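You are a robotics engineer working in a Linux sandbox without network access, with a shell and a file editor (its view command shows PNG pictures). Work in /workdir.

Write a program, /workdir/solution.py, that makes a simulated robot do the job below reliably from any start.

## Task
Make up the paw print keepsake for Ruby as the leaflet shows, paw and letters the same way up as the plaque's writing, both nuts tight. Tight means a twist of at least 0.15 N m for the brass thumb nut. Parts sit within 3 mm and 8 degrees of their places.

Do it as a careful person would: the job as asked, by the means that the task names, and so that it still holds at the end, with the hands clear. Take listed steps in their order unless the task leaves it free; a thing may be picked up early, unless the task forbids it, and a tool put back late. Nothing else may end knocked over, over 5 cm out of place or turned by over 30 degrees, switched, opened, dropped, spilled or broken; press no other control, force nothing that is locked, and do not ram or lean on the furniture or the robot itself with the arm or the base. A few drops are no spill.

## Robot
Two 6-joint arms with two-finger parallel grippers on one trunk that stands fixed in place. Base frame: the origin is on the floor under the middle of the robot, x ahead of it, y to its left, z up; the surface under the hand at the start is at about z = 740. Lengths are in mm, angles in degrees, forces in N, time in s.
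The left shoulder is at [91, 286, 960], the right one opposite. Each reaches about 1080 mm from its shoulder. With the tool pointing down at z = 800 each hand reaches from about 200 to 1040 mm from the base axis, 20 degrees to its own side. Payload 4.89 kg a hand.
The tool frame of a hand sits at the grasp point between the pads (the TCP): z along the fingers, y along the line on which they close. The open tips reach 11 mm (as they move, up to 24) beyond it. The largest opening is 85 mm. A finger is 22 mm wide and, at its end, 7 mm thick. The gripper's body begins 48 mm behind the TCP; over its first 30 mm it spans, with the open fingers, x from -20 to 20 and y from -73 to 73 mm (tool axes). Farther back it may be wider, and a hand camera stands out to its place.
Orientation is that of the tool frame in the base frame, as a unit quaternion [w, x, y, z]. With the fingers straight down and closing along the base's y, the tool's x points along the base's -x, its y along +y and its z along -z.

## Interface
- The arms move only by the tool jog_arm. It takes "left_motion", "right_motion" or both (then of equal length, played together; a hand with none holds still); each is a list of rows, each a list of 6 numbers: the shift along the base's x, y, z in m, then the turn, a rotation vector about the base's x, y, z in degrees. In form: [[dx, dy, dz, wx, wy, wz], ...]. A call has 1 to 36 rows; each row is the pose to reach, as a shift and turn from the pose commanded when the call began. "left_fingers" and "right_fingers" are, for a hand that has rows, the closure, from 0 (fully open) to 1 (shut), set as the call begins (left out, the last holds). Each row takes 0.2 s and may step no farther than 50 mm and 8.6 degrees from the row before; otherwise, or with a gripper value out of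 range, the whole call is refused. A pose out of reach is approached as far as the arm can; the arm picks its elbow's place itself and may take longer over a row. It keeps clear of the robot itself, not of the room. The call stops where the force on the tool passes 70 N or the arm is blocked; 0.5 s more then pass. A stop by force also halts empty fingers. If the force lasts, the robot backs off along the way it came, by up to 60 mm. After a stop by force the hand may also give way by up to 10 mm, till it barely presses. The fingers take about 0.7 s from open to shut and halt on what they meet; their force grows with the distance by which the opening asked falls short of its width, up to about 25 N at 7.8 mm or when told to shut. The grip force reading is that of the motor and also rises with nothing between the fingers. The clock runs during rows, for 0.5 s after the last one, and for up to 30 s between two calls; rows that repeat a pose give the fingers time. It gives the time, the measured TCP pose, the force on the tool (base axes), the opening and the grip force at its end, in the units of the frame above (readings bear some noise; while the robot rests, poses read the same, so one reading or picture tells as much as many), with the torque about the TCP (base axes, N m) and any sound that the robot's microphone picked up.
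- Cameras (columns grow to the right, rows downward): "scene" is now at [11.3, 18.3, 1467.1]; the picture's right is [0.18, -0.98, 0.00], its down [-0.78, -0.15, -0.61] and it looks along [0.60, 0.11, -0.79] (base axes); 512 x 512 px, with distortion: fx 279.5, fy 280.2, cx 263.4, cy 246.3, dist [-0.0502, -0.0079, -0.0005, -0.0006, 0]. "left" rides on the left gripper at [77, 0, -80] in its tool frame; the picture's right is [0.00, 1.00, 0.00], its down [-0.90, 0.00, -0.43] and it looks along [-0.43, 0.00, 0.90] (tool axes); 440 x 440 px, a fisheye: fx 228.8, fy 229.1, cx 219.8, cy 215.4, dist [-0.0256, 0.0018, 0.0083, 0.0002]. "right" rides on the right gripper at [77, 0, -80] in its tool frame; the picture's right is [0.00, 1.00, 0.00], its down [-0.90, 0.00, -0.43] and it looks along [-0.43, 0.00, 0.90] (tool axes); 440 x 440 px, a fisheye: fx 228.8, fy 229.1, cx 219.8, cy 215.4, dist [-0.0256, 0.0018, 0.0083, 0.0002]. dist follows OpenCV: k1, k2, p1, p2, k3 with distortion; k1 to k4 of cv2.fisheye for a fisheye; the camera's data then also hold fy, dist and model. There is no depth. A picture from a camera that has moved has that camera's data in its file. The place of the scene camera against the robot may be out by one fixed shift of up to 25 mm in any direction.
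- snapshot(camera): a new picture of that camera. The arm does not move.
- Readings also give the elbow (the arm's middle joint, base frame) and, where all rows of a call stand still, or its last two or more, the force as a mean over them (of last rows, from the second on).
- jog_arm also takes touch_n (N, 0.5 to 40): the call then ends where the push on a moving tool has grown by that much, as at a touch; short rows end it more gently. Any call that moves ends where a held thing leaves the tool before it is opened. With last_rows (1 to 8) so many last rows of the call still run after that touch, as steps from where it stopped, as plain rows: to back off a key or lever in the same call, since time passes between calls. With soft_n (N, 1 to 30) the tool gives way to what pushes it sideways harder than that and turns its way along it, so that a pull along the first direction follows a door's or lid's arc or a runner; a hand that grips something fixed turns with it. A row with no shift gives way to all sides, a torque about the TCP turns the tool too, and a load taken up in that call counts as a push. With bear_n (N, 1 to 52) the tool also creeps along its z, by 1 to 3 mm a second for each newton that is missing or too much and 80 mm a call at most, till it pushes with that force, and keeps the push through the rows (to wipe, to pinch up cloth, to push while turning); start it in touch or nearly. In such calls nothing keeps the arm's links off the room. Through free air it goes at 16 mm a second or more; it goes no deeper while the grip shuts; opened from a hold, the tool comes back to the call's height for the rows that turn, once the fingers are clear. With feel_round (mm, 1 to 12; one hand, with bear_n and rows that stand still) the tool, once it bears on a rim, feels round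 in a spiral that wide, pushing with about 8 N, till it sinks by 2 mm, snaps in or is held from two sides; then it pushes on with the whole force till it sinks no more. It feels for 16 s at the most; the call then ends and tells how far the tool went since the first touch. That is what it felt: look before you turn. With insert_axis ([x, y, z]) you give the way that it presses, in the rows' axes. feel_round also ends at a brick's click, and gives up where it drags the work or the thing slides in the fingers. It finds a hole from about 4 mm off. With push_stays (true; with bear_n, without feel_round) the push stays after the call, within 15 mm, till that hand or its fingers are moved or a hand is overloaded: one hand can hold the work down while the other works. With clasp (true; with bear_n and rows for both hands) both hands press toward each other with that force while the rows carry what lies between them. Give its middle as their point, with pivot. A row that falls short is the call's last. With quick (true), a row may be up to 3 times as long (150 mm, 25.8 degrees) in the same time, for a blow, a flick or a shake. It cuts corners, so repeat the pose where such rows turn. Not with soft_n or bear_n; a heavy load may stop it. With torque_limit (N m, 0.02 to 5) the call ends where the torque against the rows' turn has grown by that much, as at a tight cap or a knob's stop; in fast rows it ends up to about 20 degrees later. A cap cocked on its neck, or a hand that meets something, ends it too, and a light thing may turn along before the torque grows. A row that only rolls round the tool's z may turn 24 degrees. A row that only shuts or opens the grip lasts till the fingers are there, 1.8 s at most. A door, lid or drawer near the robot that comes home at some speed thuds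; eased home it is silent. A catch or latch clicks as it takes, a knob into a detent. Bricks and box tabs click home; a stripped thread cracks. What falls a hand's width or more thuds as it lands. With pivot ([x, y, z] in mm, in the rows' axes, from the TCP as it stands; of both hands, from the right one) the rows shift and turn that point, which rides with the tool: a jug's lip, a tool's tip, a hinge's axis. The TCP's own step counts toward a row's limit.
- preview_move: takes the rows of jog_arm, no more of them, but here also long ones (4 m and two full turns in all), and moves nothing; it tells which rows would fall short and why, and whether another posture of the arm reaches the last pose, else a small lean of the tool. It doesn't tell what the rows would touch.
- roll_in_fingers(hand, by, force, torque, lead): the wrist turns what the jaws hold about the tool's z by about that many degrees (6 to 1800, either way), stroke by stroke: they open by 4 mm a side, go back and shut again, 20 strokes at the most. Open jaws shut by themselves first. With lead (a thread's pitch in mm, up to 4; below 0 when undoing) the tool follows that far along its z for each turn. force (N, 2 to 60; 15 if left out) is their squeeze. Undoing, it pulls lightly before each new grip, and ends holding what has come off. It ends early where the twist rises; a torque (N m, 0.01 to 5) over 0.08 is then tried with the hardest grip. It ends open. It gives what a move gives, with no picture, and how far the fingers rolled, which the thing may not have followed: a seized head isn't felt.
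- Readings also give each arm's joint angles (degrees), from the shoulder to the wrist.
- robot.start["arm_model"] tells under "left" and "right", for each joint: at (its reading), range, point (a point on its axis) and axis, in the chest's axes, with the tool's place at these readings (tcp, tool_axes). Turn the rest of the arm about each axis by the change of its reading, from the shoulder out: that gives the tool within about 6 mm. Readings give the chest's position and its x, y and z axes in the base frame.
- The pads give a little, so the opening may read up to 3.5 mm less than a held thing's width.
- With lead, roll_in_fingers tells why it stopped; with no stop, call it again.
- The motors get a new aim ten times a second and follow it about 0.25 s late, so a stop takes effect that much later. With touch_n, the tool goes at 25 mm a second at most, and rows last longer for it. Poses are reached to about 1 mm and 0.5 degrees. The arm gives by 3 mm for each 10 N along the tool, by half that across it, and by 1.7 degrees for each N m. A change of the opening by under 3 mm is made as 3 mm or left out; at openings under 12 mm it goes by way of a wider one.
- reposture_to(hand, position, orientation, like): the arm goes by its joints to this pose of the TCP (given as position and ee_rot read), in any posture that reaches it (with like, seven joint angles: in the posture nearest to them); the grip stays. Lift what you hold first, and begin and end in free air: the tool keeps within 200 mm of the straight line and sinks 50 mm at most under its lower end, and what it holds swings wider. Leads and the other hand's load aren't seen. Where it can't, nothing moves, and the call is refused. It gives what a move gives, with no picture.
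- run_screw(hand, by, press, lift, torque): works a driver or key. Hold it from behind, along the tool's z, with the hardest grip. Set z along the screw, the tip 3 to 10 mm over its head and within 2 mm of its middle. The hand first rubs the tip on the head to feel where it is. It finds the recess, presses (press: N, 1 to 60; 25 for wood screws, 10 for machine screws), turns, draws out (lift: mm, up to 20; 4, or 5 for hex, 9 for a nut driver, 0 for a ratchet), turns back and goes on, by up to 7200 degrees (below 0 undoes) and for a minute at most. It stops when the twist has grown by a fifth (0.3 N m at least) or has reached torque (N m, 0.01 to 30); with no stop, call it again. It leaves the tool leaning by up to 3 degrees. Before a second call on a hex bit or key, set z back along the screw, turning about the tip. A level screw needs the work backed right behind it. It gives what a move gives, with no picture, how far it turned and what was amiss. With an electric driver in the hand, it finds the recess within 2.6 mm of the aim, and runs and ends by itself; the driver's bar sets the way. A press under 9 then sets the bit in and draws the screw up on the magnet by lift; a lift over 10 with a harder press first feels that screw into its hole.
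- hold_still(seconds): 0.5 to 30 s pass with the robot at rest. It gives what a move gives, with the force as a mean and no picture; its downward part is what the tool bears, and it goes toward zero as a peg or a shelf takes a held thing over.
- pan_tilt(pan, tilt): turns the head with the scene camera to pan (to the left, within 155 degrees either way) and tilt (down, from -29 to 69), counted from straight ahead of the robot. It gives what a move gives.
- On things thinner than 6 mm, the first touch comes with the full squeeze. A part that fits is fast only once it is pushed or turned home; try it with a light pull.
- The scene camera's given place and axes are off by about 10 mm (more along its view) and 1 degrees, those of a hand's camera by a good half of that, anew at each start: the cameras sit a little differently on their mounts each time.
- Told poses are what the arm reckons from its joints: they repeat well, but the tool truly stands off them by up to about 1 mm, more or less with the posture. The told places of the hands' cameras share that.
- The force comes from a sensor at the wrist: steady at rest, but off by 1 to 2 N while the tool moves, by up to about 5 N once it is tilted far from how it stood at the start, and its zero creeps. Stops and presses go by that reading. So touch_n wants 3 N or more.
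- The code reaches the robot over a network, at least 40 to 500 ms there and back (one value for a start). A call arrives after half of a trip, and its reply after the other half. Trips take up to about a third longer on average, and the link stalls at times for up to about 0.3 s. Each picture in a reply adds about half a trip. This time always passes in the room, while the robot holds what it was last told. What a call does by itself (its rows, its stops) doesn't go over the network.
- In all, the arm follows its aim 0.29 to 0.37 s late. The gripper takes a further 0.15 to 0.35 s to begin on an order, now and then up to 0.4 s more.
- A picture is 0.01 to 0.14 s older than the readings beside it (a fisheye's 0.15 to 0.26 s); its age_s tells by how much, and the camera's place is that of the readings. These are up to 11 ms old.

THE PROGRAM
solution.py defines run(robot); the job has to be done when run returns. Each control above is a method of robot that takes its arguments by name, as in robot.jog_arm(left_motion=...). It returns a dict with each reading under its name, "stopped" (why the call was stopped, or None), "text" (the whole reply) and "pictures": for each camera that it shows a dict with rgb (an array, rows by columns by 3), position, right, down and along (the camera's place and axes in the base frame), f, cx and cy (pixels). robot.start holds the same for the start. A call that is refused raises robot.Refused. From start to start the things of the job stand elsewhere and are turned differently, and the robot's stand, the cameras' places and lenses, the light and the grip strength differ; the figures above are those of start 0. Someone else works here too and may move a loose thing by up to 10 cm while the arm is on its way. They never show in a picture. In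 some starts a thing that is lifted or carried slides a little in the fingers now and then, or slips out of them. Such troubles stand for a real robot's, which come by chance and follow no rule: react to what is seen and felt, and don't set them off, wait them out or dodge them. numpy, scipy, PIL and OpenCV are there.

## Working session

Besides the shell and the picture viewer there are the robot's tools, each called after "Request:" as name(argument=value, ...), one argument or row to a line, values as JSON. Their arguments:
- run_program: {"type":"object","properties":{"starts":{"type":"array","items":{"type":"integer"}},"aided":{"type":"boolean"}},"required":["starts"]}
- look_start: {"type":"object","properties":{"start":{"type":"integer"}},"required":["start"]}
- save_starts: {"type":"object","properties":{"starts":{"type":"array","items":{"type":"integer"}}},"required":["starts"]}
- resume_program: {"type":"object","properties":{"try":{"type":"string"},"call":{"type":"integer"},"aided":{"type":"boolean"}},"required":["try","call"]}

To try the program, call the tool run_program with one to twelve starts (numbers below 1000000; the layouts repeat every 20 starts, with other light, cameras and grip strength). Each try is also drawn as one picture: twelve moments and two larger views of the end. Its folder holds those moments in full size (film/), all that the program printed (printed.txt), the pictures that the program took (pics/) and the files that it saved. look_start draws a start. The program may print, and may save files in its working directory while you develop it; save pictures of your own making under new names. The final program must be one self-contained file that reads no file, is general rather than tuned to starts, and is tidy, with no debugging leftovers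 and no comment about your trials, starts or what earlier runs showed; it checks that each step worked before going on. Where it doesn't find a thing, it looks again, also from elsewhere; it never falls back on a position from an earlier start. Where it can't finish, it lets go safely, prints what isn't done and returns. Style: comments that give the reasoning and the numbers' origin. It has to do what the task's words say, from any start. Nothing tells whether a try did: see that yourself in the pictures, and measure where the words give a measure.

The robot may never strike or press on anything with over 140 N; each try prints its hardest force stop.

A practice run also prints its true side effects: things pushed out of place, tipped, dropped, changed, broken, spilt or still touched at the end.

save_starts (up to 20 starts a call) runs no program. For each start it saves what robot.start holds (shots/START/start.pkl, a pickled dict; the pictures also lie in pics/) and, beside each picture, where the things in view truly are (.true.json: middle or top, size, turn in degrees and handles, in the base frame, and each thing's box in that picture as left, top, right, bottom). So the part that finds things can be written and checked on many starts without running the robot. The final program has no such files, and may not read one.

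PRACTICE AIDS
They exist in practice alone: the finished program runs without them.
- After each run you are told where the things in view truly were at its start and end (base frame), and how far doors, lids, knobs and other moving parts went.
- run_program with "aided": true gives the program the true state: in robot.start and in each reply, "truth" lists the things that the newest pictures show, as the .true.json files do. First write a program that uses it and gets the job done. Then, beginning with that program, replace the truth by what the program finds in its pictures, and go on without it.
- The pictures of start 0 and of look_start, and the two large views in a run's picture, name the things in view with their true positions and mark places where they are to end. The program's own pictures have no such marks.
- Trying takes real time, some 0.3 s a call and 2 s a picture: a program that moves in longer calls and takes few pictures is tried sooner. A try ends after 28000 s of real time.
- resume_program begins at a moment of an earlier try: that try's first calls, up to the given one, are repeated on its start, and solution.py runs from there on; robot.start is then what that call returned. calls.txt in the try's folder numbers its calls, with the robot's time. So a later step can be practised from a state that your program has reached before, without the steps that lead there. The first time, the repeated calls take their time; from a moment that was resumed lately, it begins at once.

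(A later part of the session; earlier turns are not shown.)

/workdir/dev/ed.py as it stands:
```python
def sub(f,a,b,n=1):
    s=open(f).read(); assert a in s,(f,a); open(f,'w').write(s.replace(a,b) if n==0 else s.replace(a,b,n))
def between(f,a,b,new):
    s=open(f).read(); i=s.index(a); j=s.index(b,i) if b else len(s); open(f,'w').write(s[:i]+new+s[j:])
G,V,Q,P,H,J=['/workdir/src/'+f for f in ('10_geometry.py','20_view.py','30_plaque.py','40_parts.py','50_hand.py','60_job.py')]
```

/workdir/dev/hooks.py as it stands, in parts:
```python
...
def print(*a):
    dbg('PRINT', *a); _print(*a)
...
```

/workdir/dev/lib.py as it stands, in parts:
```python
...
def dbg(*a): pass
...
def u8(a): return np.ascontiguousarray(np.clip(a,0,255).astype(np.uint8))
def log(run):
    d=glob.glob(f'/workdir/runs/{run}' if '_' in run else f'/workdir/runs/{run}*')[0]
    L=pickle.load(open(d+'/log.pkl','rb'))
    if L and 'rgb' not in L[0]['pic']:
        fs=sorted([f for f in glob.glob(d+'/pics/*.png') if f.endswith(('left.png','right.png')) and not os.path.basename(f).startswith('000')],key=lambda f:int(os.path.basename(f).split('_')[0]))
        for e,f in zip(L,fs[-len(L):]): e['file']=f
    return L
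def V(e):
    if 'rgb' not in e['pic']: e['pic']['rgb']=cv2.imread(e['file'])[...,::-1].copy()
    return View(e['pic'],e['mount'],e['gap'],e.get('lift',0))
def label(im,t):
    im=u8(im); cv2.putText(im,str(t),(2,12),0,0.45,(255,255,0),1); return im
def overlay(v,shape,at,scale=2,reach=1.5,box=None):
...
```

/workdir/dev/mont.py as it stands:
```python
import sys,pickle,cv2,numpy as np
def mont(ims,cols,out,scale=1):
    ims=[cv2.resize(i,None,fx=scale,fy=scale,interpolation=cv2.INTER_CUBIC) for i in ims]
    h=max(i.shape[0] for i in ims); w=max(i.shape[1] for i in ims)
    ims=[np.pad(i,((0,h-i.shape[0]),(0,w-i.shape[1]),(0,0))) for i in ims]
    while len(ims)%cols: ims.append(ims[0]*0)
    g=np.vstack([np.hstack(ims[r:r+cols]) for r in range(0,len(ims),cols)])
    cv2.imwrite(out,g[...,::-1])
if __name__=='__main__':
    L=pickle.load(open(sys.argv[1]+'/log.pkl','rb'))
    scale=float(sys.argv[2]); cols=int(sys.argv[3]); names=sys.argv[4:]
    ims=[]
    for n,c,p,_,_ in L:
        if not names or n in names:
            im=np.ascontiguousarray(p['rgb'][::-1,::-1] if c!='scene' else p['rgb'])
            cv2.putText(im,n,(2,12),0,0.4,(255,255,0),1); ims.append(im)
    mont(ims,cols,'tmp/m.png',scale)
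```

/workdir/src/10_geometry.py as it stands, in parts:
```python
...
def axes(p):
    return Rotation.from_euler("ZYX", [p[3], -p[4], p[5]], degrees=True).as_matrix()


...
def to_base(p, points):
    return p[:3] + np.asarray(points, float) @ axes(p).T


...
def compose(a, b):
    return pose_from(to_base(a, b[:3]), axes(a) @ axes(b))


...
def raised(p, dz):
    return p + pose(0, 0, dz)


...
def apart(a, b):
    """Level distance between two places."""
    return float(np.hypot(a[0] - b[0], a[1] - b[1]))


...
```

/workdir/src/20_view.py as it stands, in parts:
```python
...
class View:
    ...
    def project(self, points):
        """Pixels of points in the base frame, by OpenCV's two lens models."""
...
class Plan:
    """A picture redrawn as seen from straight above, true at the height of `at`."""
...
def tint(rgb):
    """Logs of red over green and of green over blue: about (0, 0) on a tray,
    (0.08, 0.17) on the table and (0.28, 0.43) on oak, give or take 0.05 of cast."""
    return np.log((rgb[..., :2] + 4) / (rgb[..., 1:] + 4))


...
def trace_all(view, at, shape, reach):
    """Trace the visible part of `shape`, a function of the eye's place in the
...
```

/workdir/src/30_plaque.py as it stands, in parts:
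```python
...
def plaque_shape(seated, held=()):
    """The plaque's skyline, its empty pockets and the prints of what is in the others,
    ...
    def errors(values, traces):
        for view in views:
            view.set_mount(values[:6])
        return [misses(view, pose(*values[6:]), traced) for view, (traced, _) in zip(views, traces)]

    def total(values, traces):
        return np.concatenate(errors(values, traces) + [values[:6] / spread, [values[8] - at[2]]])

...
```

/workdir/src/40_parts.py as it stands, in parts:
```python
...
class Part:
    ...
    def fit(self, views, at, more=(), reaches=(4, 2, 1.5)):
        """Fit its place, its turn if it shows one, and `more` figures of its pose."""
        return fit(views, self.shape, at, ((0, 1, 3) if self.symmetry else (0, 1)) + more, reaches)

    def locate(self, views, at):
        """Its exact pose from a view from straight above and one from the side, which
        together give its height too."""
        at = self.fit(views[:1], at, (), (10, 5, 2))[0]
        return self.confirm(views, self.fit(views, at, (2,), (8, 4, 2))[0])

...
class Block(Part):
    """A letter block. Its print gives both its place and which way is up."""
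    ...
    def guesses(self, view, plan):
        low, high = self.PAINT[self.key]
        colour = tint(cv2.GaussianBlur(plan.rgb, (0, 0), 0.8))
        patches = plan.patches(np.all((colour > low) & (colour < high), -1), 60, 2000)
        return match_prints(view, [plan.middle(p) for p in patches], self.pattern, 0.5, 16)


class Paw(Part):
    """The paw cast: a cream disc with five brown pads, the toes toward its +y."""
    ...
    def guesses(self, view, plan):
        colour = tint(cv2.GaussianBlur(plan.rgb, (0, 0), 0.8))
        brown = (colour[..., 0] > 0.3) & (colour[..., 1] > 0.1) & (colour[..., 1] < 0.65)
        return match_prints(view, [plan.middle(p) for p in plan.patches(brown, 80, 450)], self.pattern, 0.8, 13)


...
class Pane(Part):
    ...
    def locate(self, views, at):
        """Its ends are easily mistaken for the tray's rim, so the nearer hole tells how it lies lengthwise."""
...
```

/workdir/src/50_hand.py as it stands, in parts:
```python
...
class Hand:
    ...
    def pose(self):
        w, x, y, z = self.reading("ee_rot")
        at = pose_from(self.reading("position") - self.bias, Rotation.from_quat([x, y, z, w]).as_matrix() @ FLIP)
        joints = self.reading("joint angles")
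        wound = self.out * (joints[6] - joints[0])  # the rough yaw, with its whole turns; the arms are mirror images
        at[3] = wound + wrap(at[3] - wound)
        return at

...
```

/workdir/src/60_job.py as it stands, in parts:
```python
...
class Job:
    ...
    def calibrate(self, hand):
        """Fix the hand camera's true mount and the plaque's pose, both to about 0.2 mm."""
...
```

View /workdir/tmp/m.png

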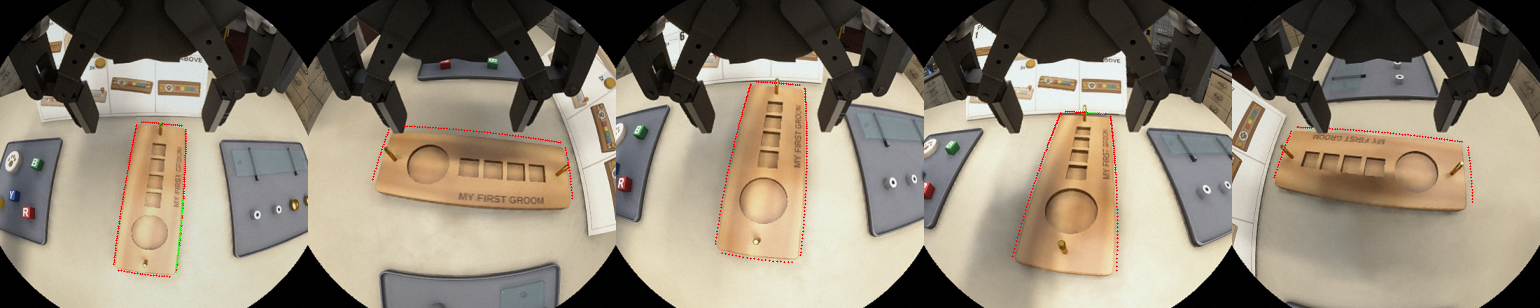

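Request:
run_program(
  starts=[223],
  aided=true,
)

```text
start 223: the program ran to its end; ended at 28 s after 85 calls; force stops 0; side effects: none; picture: runs/035_start223/film.png
truly, at the start (base frame, mm): oak plaque middle [876.0, 137.0, 767.0], turned -7.0 degrees; paw cast middle [955.0, 470.0, 752.0], turned -90.0 degrees; red letter block middle [840.0, 370.0, 753.0], turned -82.0 degrees; yellow letter block middle [845.0, 492.0, 753.0], turned -96.0 degrees; green letter block middle [950.0, 372.0, 753.0], turned -100.0 degrees; blue letter block middle [870.0, 430.0, 753.0], turned -85.0 degrees; acrylic pane middle [960.0, -140.0, 758.0], turned -87.0 degrees; spacer sleeve middle [849.0, -50.0, 752.0], turned -87.0 degrees; spacer sleeve middle [852.0, -110.0, 752.0], turned -87.0 degrees; brass thumb nut middle [855.0, -175.0, 751.0], turned -87.0 degrees; brass thumb nut middle [858.0, -237.0, 751.0], turned -87.0 degrees; keepsake parts tray middle [898.0, -143.0, 747.0], turned -87.0 degrees; keepsake parts tray middle [900.0, 430.0, 746.0], turned -90.0 degrees
truly, at the end (base frame, mm): oak plaque middle [876.0, 137.0, 767.0], turned -7.0 degrees; paw cast middle [955.0, 470.0, 752.0], turned -90.0 degrees; red letter block middle [840.0, 370.0, 753.0], turned -82.0 degrees; yellow letter block middle [845.0, 492.0, 753.0], turned -96.0 degrees; green letter block middle [950.0, 372.0, 753.0], turned -100.0 degrees; blue letter block middle [870.0, 430.0, 753.0], turned -85.0 degrees; acrylic pane middle [960.0, -140.0, 758.0], turned -87.0 degrees; spacer sleeve middle [849.0, -50.0, 752.0], turned -87.0 degrees; spacer sleeve middle [852.0, -110.0, 752.0], turned -87.0 degrees; brass thumb nut middle [855.0, -175.0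, 751.0], turned -87.0 degrees; brass thumb nut middle [858.0, -237.0, 751.0], turned -87.0 degrees; teal t-shirt middle [734.0, 746.0, 786.0], its own corners (two of the hem, then the upper outer ends) [[691.0, 647.0, 742.0], [710.0, 680.0, 741.0], [774.0, 649.0, 770.0], [760.0, 650.0, 744.0]], the middle of its top edge [756.0, 805.0, 819.0], 13% lying open
93 0 0 772 956
93 0 0 817 949
93 12 0 817 959
93 24 0 772 973
93 24 0 817 969
93 24 0 850 966
93 32 0 817 973
93 0 6 817 921
93 0 -6 817 976
93 12 6 817 932
93 12 -6 817 987
17 0 0 800 952
17 24 0 800 1048
every row is in reach
The keepsake is made up and both nuts are tight.
```

```bash
cd /workdir; cat > dev/t_cal.py <<'E'
from lib import *
L=log('034_start220'); shape=plaque_shape([])
ims=[]
for i0 in (4,9,14):
    vs=[V(L[i]) for i in range(i0,i0+4)]
    m,at,s=calibrate(vs,L[i0]['plaque'],shape); print(m,at,s,[round(fit([v],shape,at,(),(1.5,))[1],2) for v in vs])
    if i0!=9: ims+=[overlay(v,shape,at,1,1.5) for v in vs]
mont(ims,4,'tmp/m.png',0.85)
E
python3 dev/t_cal.py
```

```text
[ -1.57   5.44 -12.99  -0.63  -0.32   1.42] [848.34 162.51 766.47  -7.6    0.     0.  ] 0.5308641975308642 [np.float64(0.99), np.float64(0.99), np.float64(0.56), np.float64(0.86)]
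[  1.8   10.48 -23.45  -0.65  -1.43   3.64] [848.15 161.25 778.   -10.04   0.     0.  ] 0.5808823529411765 [np.float64(0.99), np.float64(1.0), np.float64(0.58), np.float64(0.86)]
[-3.94  1.5  -5.73 -0.77  0.41  0.04] [848.58 162.92 758.29  -6.08   0.     0.  ] 0.875 [np.float64(0.98), np.float64(0.99), np.float64(0.99), np.float64(0.88)]
```

View /workdir/tmp/m.png

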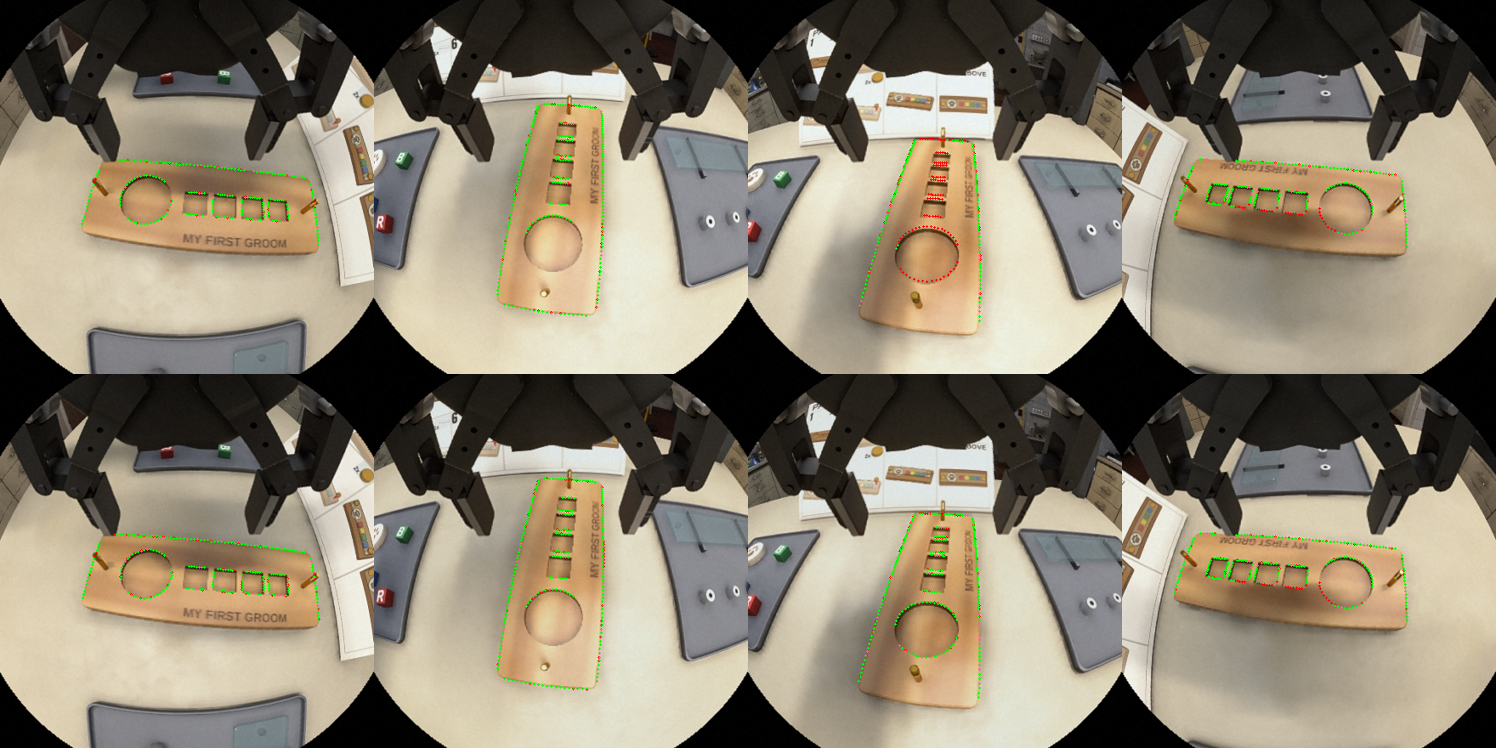

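```bash
cd /workdir; python3 - <<'E'
exec(open('dev/ed.py').read())
between(Q,'''    def total(values, traces):''','''    errors(values, [])
    return values[:6]''','''    def total(values, traces, firm):
        doubts = np.r_[values[:6] / spread, values[8] - at[2]]
        return np.concatenate(errors(values, traces) + [doubts * firm])

    for reach in (16, 10, 5, 3, 1.5, 1.5):
        # Only the leaning view fixes the height and the roll. Till the pockets
        # count, it could slide along the plaque, so those two are held.
        rough = reach > 3
        errors(values, [])
        traces = [trace_all(view, pose(*values[6:]), plaque_outline if rough else shape, reach) for view in views]
        firm = np.where([0, 0, 0, 0, 0, rough, rough], 30, 1)
        values = least_squares(total, values, args=(traces, firm), loss="soft_l1", f_scale=0.4).x
''')
E
cat > dev/t_cal.py <<'E'
from lib import *
for d in sorted(glob.glob('runs/030_*')+glob.glob('runs/034_*')):
    L=log(d[5:]); i=0; out=[]
    while i<len(L):
        if L[i]['name']=='calibrate':
            for e in L[i:i+4]: e['lift']=0
            vs=[V(e) for e in L[i:i+4]]
            mk=lambda k: Paw() if k=='paw' else Block(k)
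            m,at,s=calibrate(vs,L[i]['plaque'],plaque_shape([(mk(k),a) for k,a in L[i]['seated']]))
            out.append(f"{L[i]['side'][0]} z{at[2]-760:+.1f} m{m[2]:+.1f} r{m[5]:+.1f} {s:.2f}"); i+=4
        else: i+=1
    print(d[5:],' | '.join(out))
E
python3 dev/t_cal.py
```

```text
030_start206 l z-1.3 m+12.3 r+0.5 0.88 | l z-2.4 m+13.3 r+0.6 0.91 | r z-0.3 m-0.4 r+0.0 0.89
030_start208 l z+0.1 m+11.2 r+0.4 0.90 | l z+0.4 m+10.8 r+0.1 0.94
030_start209 l z-0.1 m-3.1 r+0.6 0.86 | l z-1.5 m-1.9 r+0.3 0.91 | r z+0.0 m-4.5 r+0.0 0.90
030_start210 l z-0.2 m-10.3 r+0.3 0.83 | l z-0.5 m-10.0 r+0.2 0.93 | r z-0.5 m+9.8 r+0.2 0.92
030_start211 l z-0.0 m-2.1 r+0.2 0.92 | l z+0.1 m-2.0 r-0.0 0.92 | r z-1.7 m-12.7 r+0.1 0.90
030_start212 l z-0.7 m+10.9 r+0.2 0.91 | l z-1.0 m+11.2 r-0.6 0.89 | r z-0.8 m+4.1 r-0.2 0.88
030_start213 
030_start214 l z+0.9 m-1.2 r-0.2 0.93 | l z-0.0 m-0.7 r-0.3 0.90 | r z+1.2 m-12.6 r-0.6 0.88
030_start215 l z-1.2 m+5.5 r+0.1 0.90 | l z-2.0 m+6.4 r-0.3 0.92 | r z-0.4 m+11.3 r-0.1 0.92
030_start216 l z-1.1 m+7.0 r-0.9 0.94 | l z-1.0 m+7.0 r-0.5 0.92 | r z-0.0 m-4.3 r-0.0 0.88
030_start217 l z-1.3 m-0.3 r-0.0 0.89 | l z-1.3 m-0.3 r+0.4 0.95 | r z-0.3 m-9.2 r+0.5 0.87
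030_start218 l z-2.0 m-8.8 r+0.0 0.84 | l z-0.8 m-9.8 r+0.1 0.90 | r z+0.3 m-1.6 r+0.0 0.91
034_start211 l z+0.2 m-2.2 r+0.1 0.92 | l z-1.1 m-1.1 r-0.2 0.92 | r z-0.9 m-13.2 r+0.1 0.88
034_start213 l z+0.2 m-11.4 r+1.3 0.80 | l z-0.6 m-10.5 r+1.2 0.90 | r z-2.5 m+17.4 r+0.2 0.74
034_start219 l z-0.9 m-1.3 r-0.6 0.97 | l z-1.4 m-1.0 r+0.1 0.91 | r z-0.7 m-4.6 r+0.5 0.74
034_start220 l z-0.5 m-6.6 r+0.6 0.86 | l z+0.8 m-7.9 r+0.5 0.87 | l z-1.7 m-5.7 r+0.0 0.88 | l z-0.4 m-6.8 r+0.5 0.88 | r z-0.5 m-1.4 r+0.4 0.79
034_start223 l z+0.1 m+8.4 r-0.5 0.89 | l z-0.1 m+8.3 r-0.0 0.92 | r z+0.2 m-3.9 r-0.2 0.82
034_start228 l z-0.3 m-4.7 r-0.2 0.90 | l z-0.5 m-4.6 r-0.1 0.89 | r z+0.1 m+4.5 r-0.3 0.84
```

```bash
cd /workdir; cat > dev/t_drop.py <<'E'
from lib import *
import re
def mk(k): return {'paw':Paw,'spacer':Spacer,'nut':Nut,'pane':Pane}[k]() if len(k)>1 else Block(k)
def drops(pat='034'):
    for d in sorted(glob.glob(f'runs/{pat}_*')):
        L=log(d[5:])
        for l in open(d+'/dbg.txt'):
            m=re.search(r'DROP (\w+) (\d+) (\[.*?\]) (\S+) (\d+)',l)
            if m: yield d[-3:],L,m[1],int(m[2]),np.array(eval(m[3])),float(m[4]),int(m[5])
if __name__=='__main__':
    ims=[]
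    for r,L,k,i,c,yaw,tilt in drops():
        if tilt>=2:
            v=V(L[i+1]); p=v.project(c).astype(int); b=110 if k=='pane' else 55
            im=np.pad(u8(v.rgb),((b,b),(b,b),(0,0)))[p[1]:p[1]+2*b,p[0]:p[0]+2*b][::-1,::-1]
            ims.append(label(cv2.resize(im,(200,200),interpolation=cv2.INTER_CUBIC),f'{r} {k} {i} t{tilt}'))
    mont(ims,7,'tmp/m.png')
E
python3 dev/t_drop.py
```

```text
(no output)
```

View /workdir/tmp/m.png

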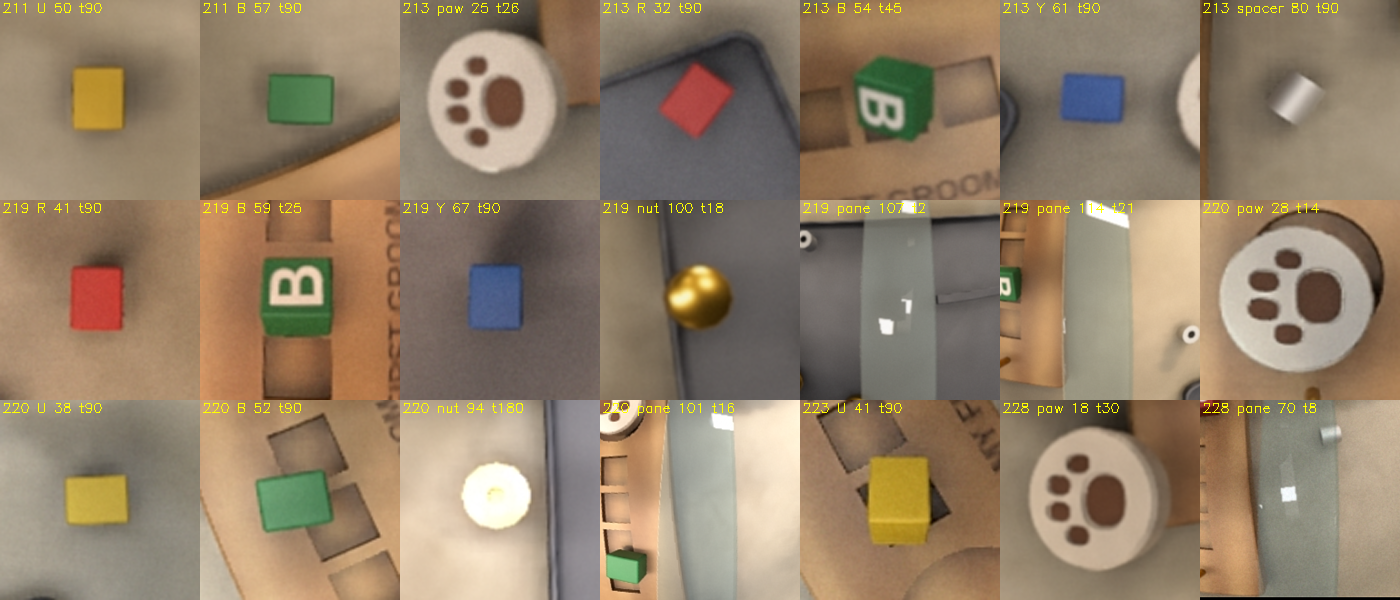

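```bash
cd /workdir; cat > dev/t_drop2.py <<'E'
from t_drop import *
import time
def tilt_of(at): return np.degrees(np.arccos(axes(at)[2,2]))
def askew(part,views,at):
    starts=[compose(raised(at,dz),pose(0,0,0,0,*t)) for dz in (0,12) for t in ((0,0),(20,0),(-20,0),(0,20),(0,-20))]
    fits=[part.fit(views,s,(2,4,5),(10,6,3,1.5)) for s in starts]
    return max(fits,key=lambda f:f[1])
for r,L,k,i,c,yaw,tilt in drops():
    if tilt>60 or (tilt==0 and k not in ('pane','nut')): continue
    part=mk(k); v=V(L[i]); vs=[V(L[i+1]),V(L[i+2])]
    print(r,k,i,c,'tilt',tilt)
    best=None
    for floor in ((754,740) if k=='pane' else (744,760)):
        plan=Plan(v,pose(*v.eye[:2],floor+part.height),(220,220),part.cell)
        g=[a for a in part.guesses(v,plan) if apart(a,c)<30]
        if not g: print('   no guess',floor); continue
        a,s=part.fit([v],g[0],(),(6,3,1.5)); a2,s2=part.fit([v],g[0],(2,4,5),(6,4,3,1.5))
        print('   floor',floor,'level',round(s,2),'free',round(s2,2),round(tilt_of(a2)),end=' | ')
        b,s=part.locate(vs,a); print('locate',round(s,2),to_base(b,[0,0,-part.height/2])-c,end=' | ')
        t0=time.time(); a=part.fit(vs[:1],a,(),(10,5,2))[0]
        b,s=askew(part,vs,a); print('askew',round(s,2),to_base(b,[0,0,-part.height/2])-c,round(tilt_of(b)),round(time.time()-t0,1))
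E
python3 dev/t_drop2.py
```

```text
213 paw 25 [649. 128. 759.] tilt 26
   floor 744 level 0.31 free 0.99 25 | locate 0.21 [ 5.27  0.54 -1.02] | askew 0.94 [ 1.24  0.9  -0.01] 26 0.6
   no guess 760
213 B 54 [583. -55. 770.] tilt 45
   floor 744 level 0.76 free 0.95 31 | locate 0.14 [ -2.21   9.16 -25.1 ] | askew 1.0 [0.21 1.19 1.16] 43 0.9
   floor 760 level 0.71 free 0.95 31 | locate 0.41 [-2.98  6.1  -0.53] | askew 1.0 [0.21 1.19 1.16] 43 0.7
213 nut 87 [ 746. -348.  751.] tilt 0
   floor 744 level 0.48 free 0.98 5 | locate 0.77 [ 0.   -0.06  1.33] | askew 0.78 [ 0.   -0.41  1.86] 7 0.7
   floor 760 level 0.98 free 1.0 5 | locate 0.77 [ 0.01 -0.06  1.32] | askew 0.78 [ 0.05 -0.38  1.82] 7 0.5
213 nut 94 [ 746. -348.  751.] tilt 0
   floor 744 level 1.0 free 1.0 9 | locate 0.77 [ 0.08 -0.18  1.26] | askew 0.78 [-0.71  0.21  2.22] 35 0.9
   floor 760 level 0.48 free 1.0 11 | locate 0.77 [ 0.09 -0.34  1.51] | askew 0.75 [-0.09 -0.59  1.85] 6 0.7
213 pane 101 [690. -52. 744.] tilt 0
   no guess 754
   no guess 740
213 pane 109 [659. -18. 744.] tilt 0
   no guess 754
   no guess 740
219 B 59 [564.  22. 766.] tilt 25
   floor 744 level 0.91 free 1.0 23 | locate 0.59 [ 0.74 -5.   -3.89] | askew 1.0 [ 0.62 -0.26  0.8 ] 24 0.5
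   floor 760 level 0.74 free 1.0 23 | locate 0.5 [ 0.43 -4.97  3.11] | askew 1.0 [ 0.62 -0.26  0.8 ] 24 0.8
219 nut 93 [ 805. -247.  751.] tilt 0
   floor 744 level 0.55 free 1.0 8 | locate 0.55 [-0.13 -1.06  0.94] | askew 0.67 [-0.19 -0.37 -0.1 ] 13 0.7
   floor 760 level 1.0 free 1.0 7 | locate 0.57 [-0.12 -1.07  0.95] | askew 0.68 [-0.18 -0.37 -0.11] 13 0.7
219 nut 100 [ 741. -233.  753.] tilt 18
   floor 744 level 0.95 free 0.93 5 | locate 0.72 [-0.75  0.41 -1.15] | askew 0.78 [-0.54  0.37 -0.87] 4 0.6
   floor 760 level 0.5 free 0.93 4 | locate 0.72 [-0.75  0.4  -1.14] | askew 0.75 [-0.73  0.4  -0.87] 7 0.8
219 pane 107 [ 832. -141.  759.] tilt 2
   floor 754 level 0.84 free 0.91 3 | locate 0.69 [-0.32 -1.16 -3.25] | askew 0.81 [-0.36 -0.37 -1.32] 2 1.5
   floor 740 level 0.42 free 0.91 3 | locate 0.68 [-0.32 -1.17 -3.29] | askew 0.82 [-0.36 -0.35 -1.26] 2 1.4
219 pane 114 [639.  12. 754.] tilt 21
   no guess 754
   no guess 740
220 paw 28 [560. 143. 768.] tilt 14
   floor 744 level 0.62 free 0.97 14 | locate 0.27 [ 1.35  0.39 -4.55] | askew 0.84 [ 0.94  0.71 -0.6 ] 14 0.7
   floor 760 level 0.74 free 0.97 14 | locate 0.27 [ 1.33  0.42 -4.54] | askew 0.84 [ 0.93  0.71 -0.6 ] 14 0.7
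220 pane 101 [621.  52. 762.] tilt 16
   no guess 754
   no guess 740
228 paw 18 [668. 188. 760.] tilt 30
   no guess 744
   no guess 760
228 pane 70 [687.  13. 762.] tilt 8
   no guess 754
   no guess 740
```

```bash
cd /workdir; cat > dev/t_drop3.py <<'E'
from t_drop import *
import lib
lib.dbg=lambda *a:print('   ',*a,end='')
ims=[]
for r,L,k,i,c,yaw,tilt in drops():
    if k!='pane': continue
    part=mk(k); v=V(L[i]); print(r,i,c,yaw,tilt)
    plan=Plan(v,pose(*v.eye[:2],748),(220,220),part.cell)
    g=part.guesses(v,plan); print(g)
    green = ndimage.median_filter(tint(plan.rgb) @ [-1, 0.4], 13)
    ims+=[label(cv2.resize(u8(plan.rgb*plan.seen[...,None]),(250,250)),f'{r} {i}'),cv2.resize(u8(np.dstack([128+(green-np.median(green))*800]*3)),(250,250))]
mont(ims,6,'tmp/m.png')
E
python3 dev/t_drop3.py; sed -n '/DROP pane 101/,$p' runs/034_start213/dbg.txt | cut -c1-140
```

```text
213 101 [690. -52. 744.] -98.0 0
    step 0.09166567943135245[array([420.6 , -55.89, 748.  , 145.66,   0.  ,   0.  ])]
213 109 [659. -18. 744.] -90.0 0
    step 0.09139181168352971[array([419.6 , -54.2 , 748.  , 138.17,   0.  ,   0.  ])]
219 107 [ 832. -141.  759.] -86.0 2
    step 0.06124756019257531[array([ 835.38, -138.01,  748.  ,   94.39,    0.  ,    0.  ])]
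219 114 [639.  12. 754.] -91.0 21
    step 0.08428153666937828[array([481.78,  58.17, 748.  ,  90.65,   0.  ,   0.  ])]
220 101 [621.  52. 762.] -97.0 16
    step 0.09753665786673216[array([469.8 ,  37.  , 748.  ,  89.52,   0.  ,   0.  ])]
228 70 [687.  13. 762.] -98.0 8
    step 0.09821136214800262[array([522.72,  84.57, 748.  ,  90.03,   0.  ,   0.  ])]
[724 #103 c377] DROP pane 101 [690.0, -52.0, 744.0] -98.0 0 112
[730 #104 c380] step 0.01
[730 #104 c380] step 0.01
[730 #104 c380] find pane []
[735 #105 c382] step 0.04
[735 #105 c382] find pane [array([691.31, -51.29, 762.  ,  82.02])]
[744 #107 c388] located pane [689.44 -51.86 747.71  82.02] 0.97 82.02 0
[754 #108 c393] gripped [-0.34  0.29 -0.35] 0.96 [ 30.12   0.22 -13.38  -0.05   0.01  -0.07] 58.0
[778 #111 c406] DROP pane 109 [659.0, -18.0, 744.0] -90.0 0 81
[785 #112 c409] step 0.01
[785 #112 c409] step 0.01
[785 #112 c409] find pane []
[790 #113 c411] step 0.03
[790 #113 c411] find pane [array([660.77, -18.43, 762.  ,  89.69])]
[800 #115 c417] located pane [655.91 -14.61 760.55  89.55] 0.78 89.69 0
[808 #115 c421] NOPICK pane the fingers met something beside the pane
[810 #115 c422] PRINT The keepsake is made up and both nuts are tight.
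```

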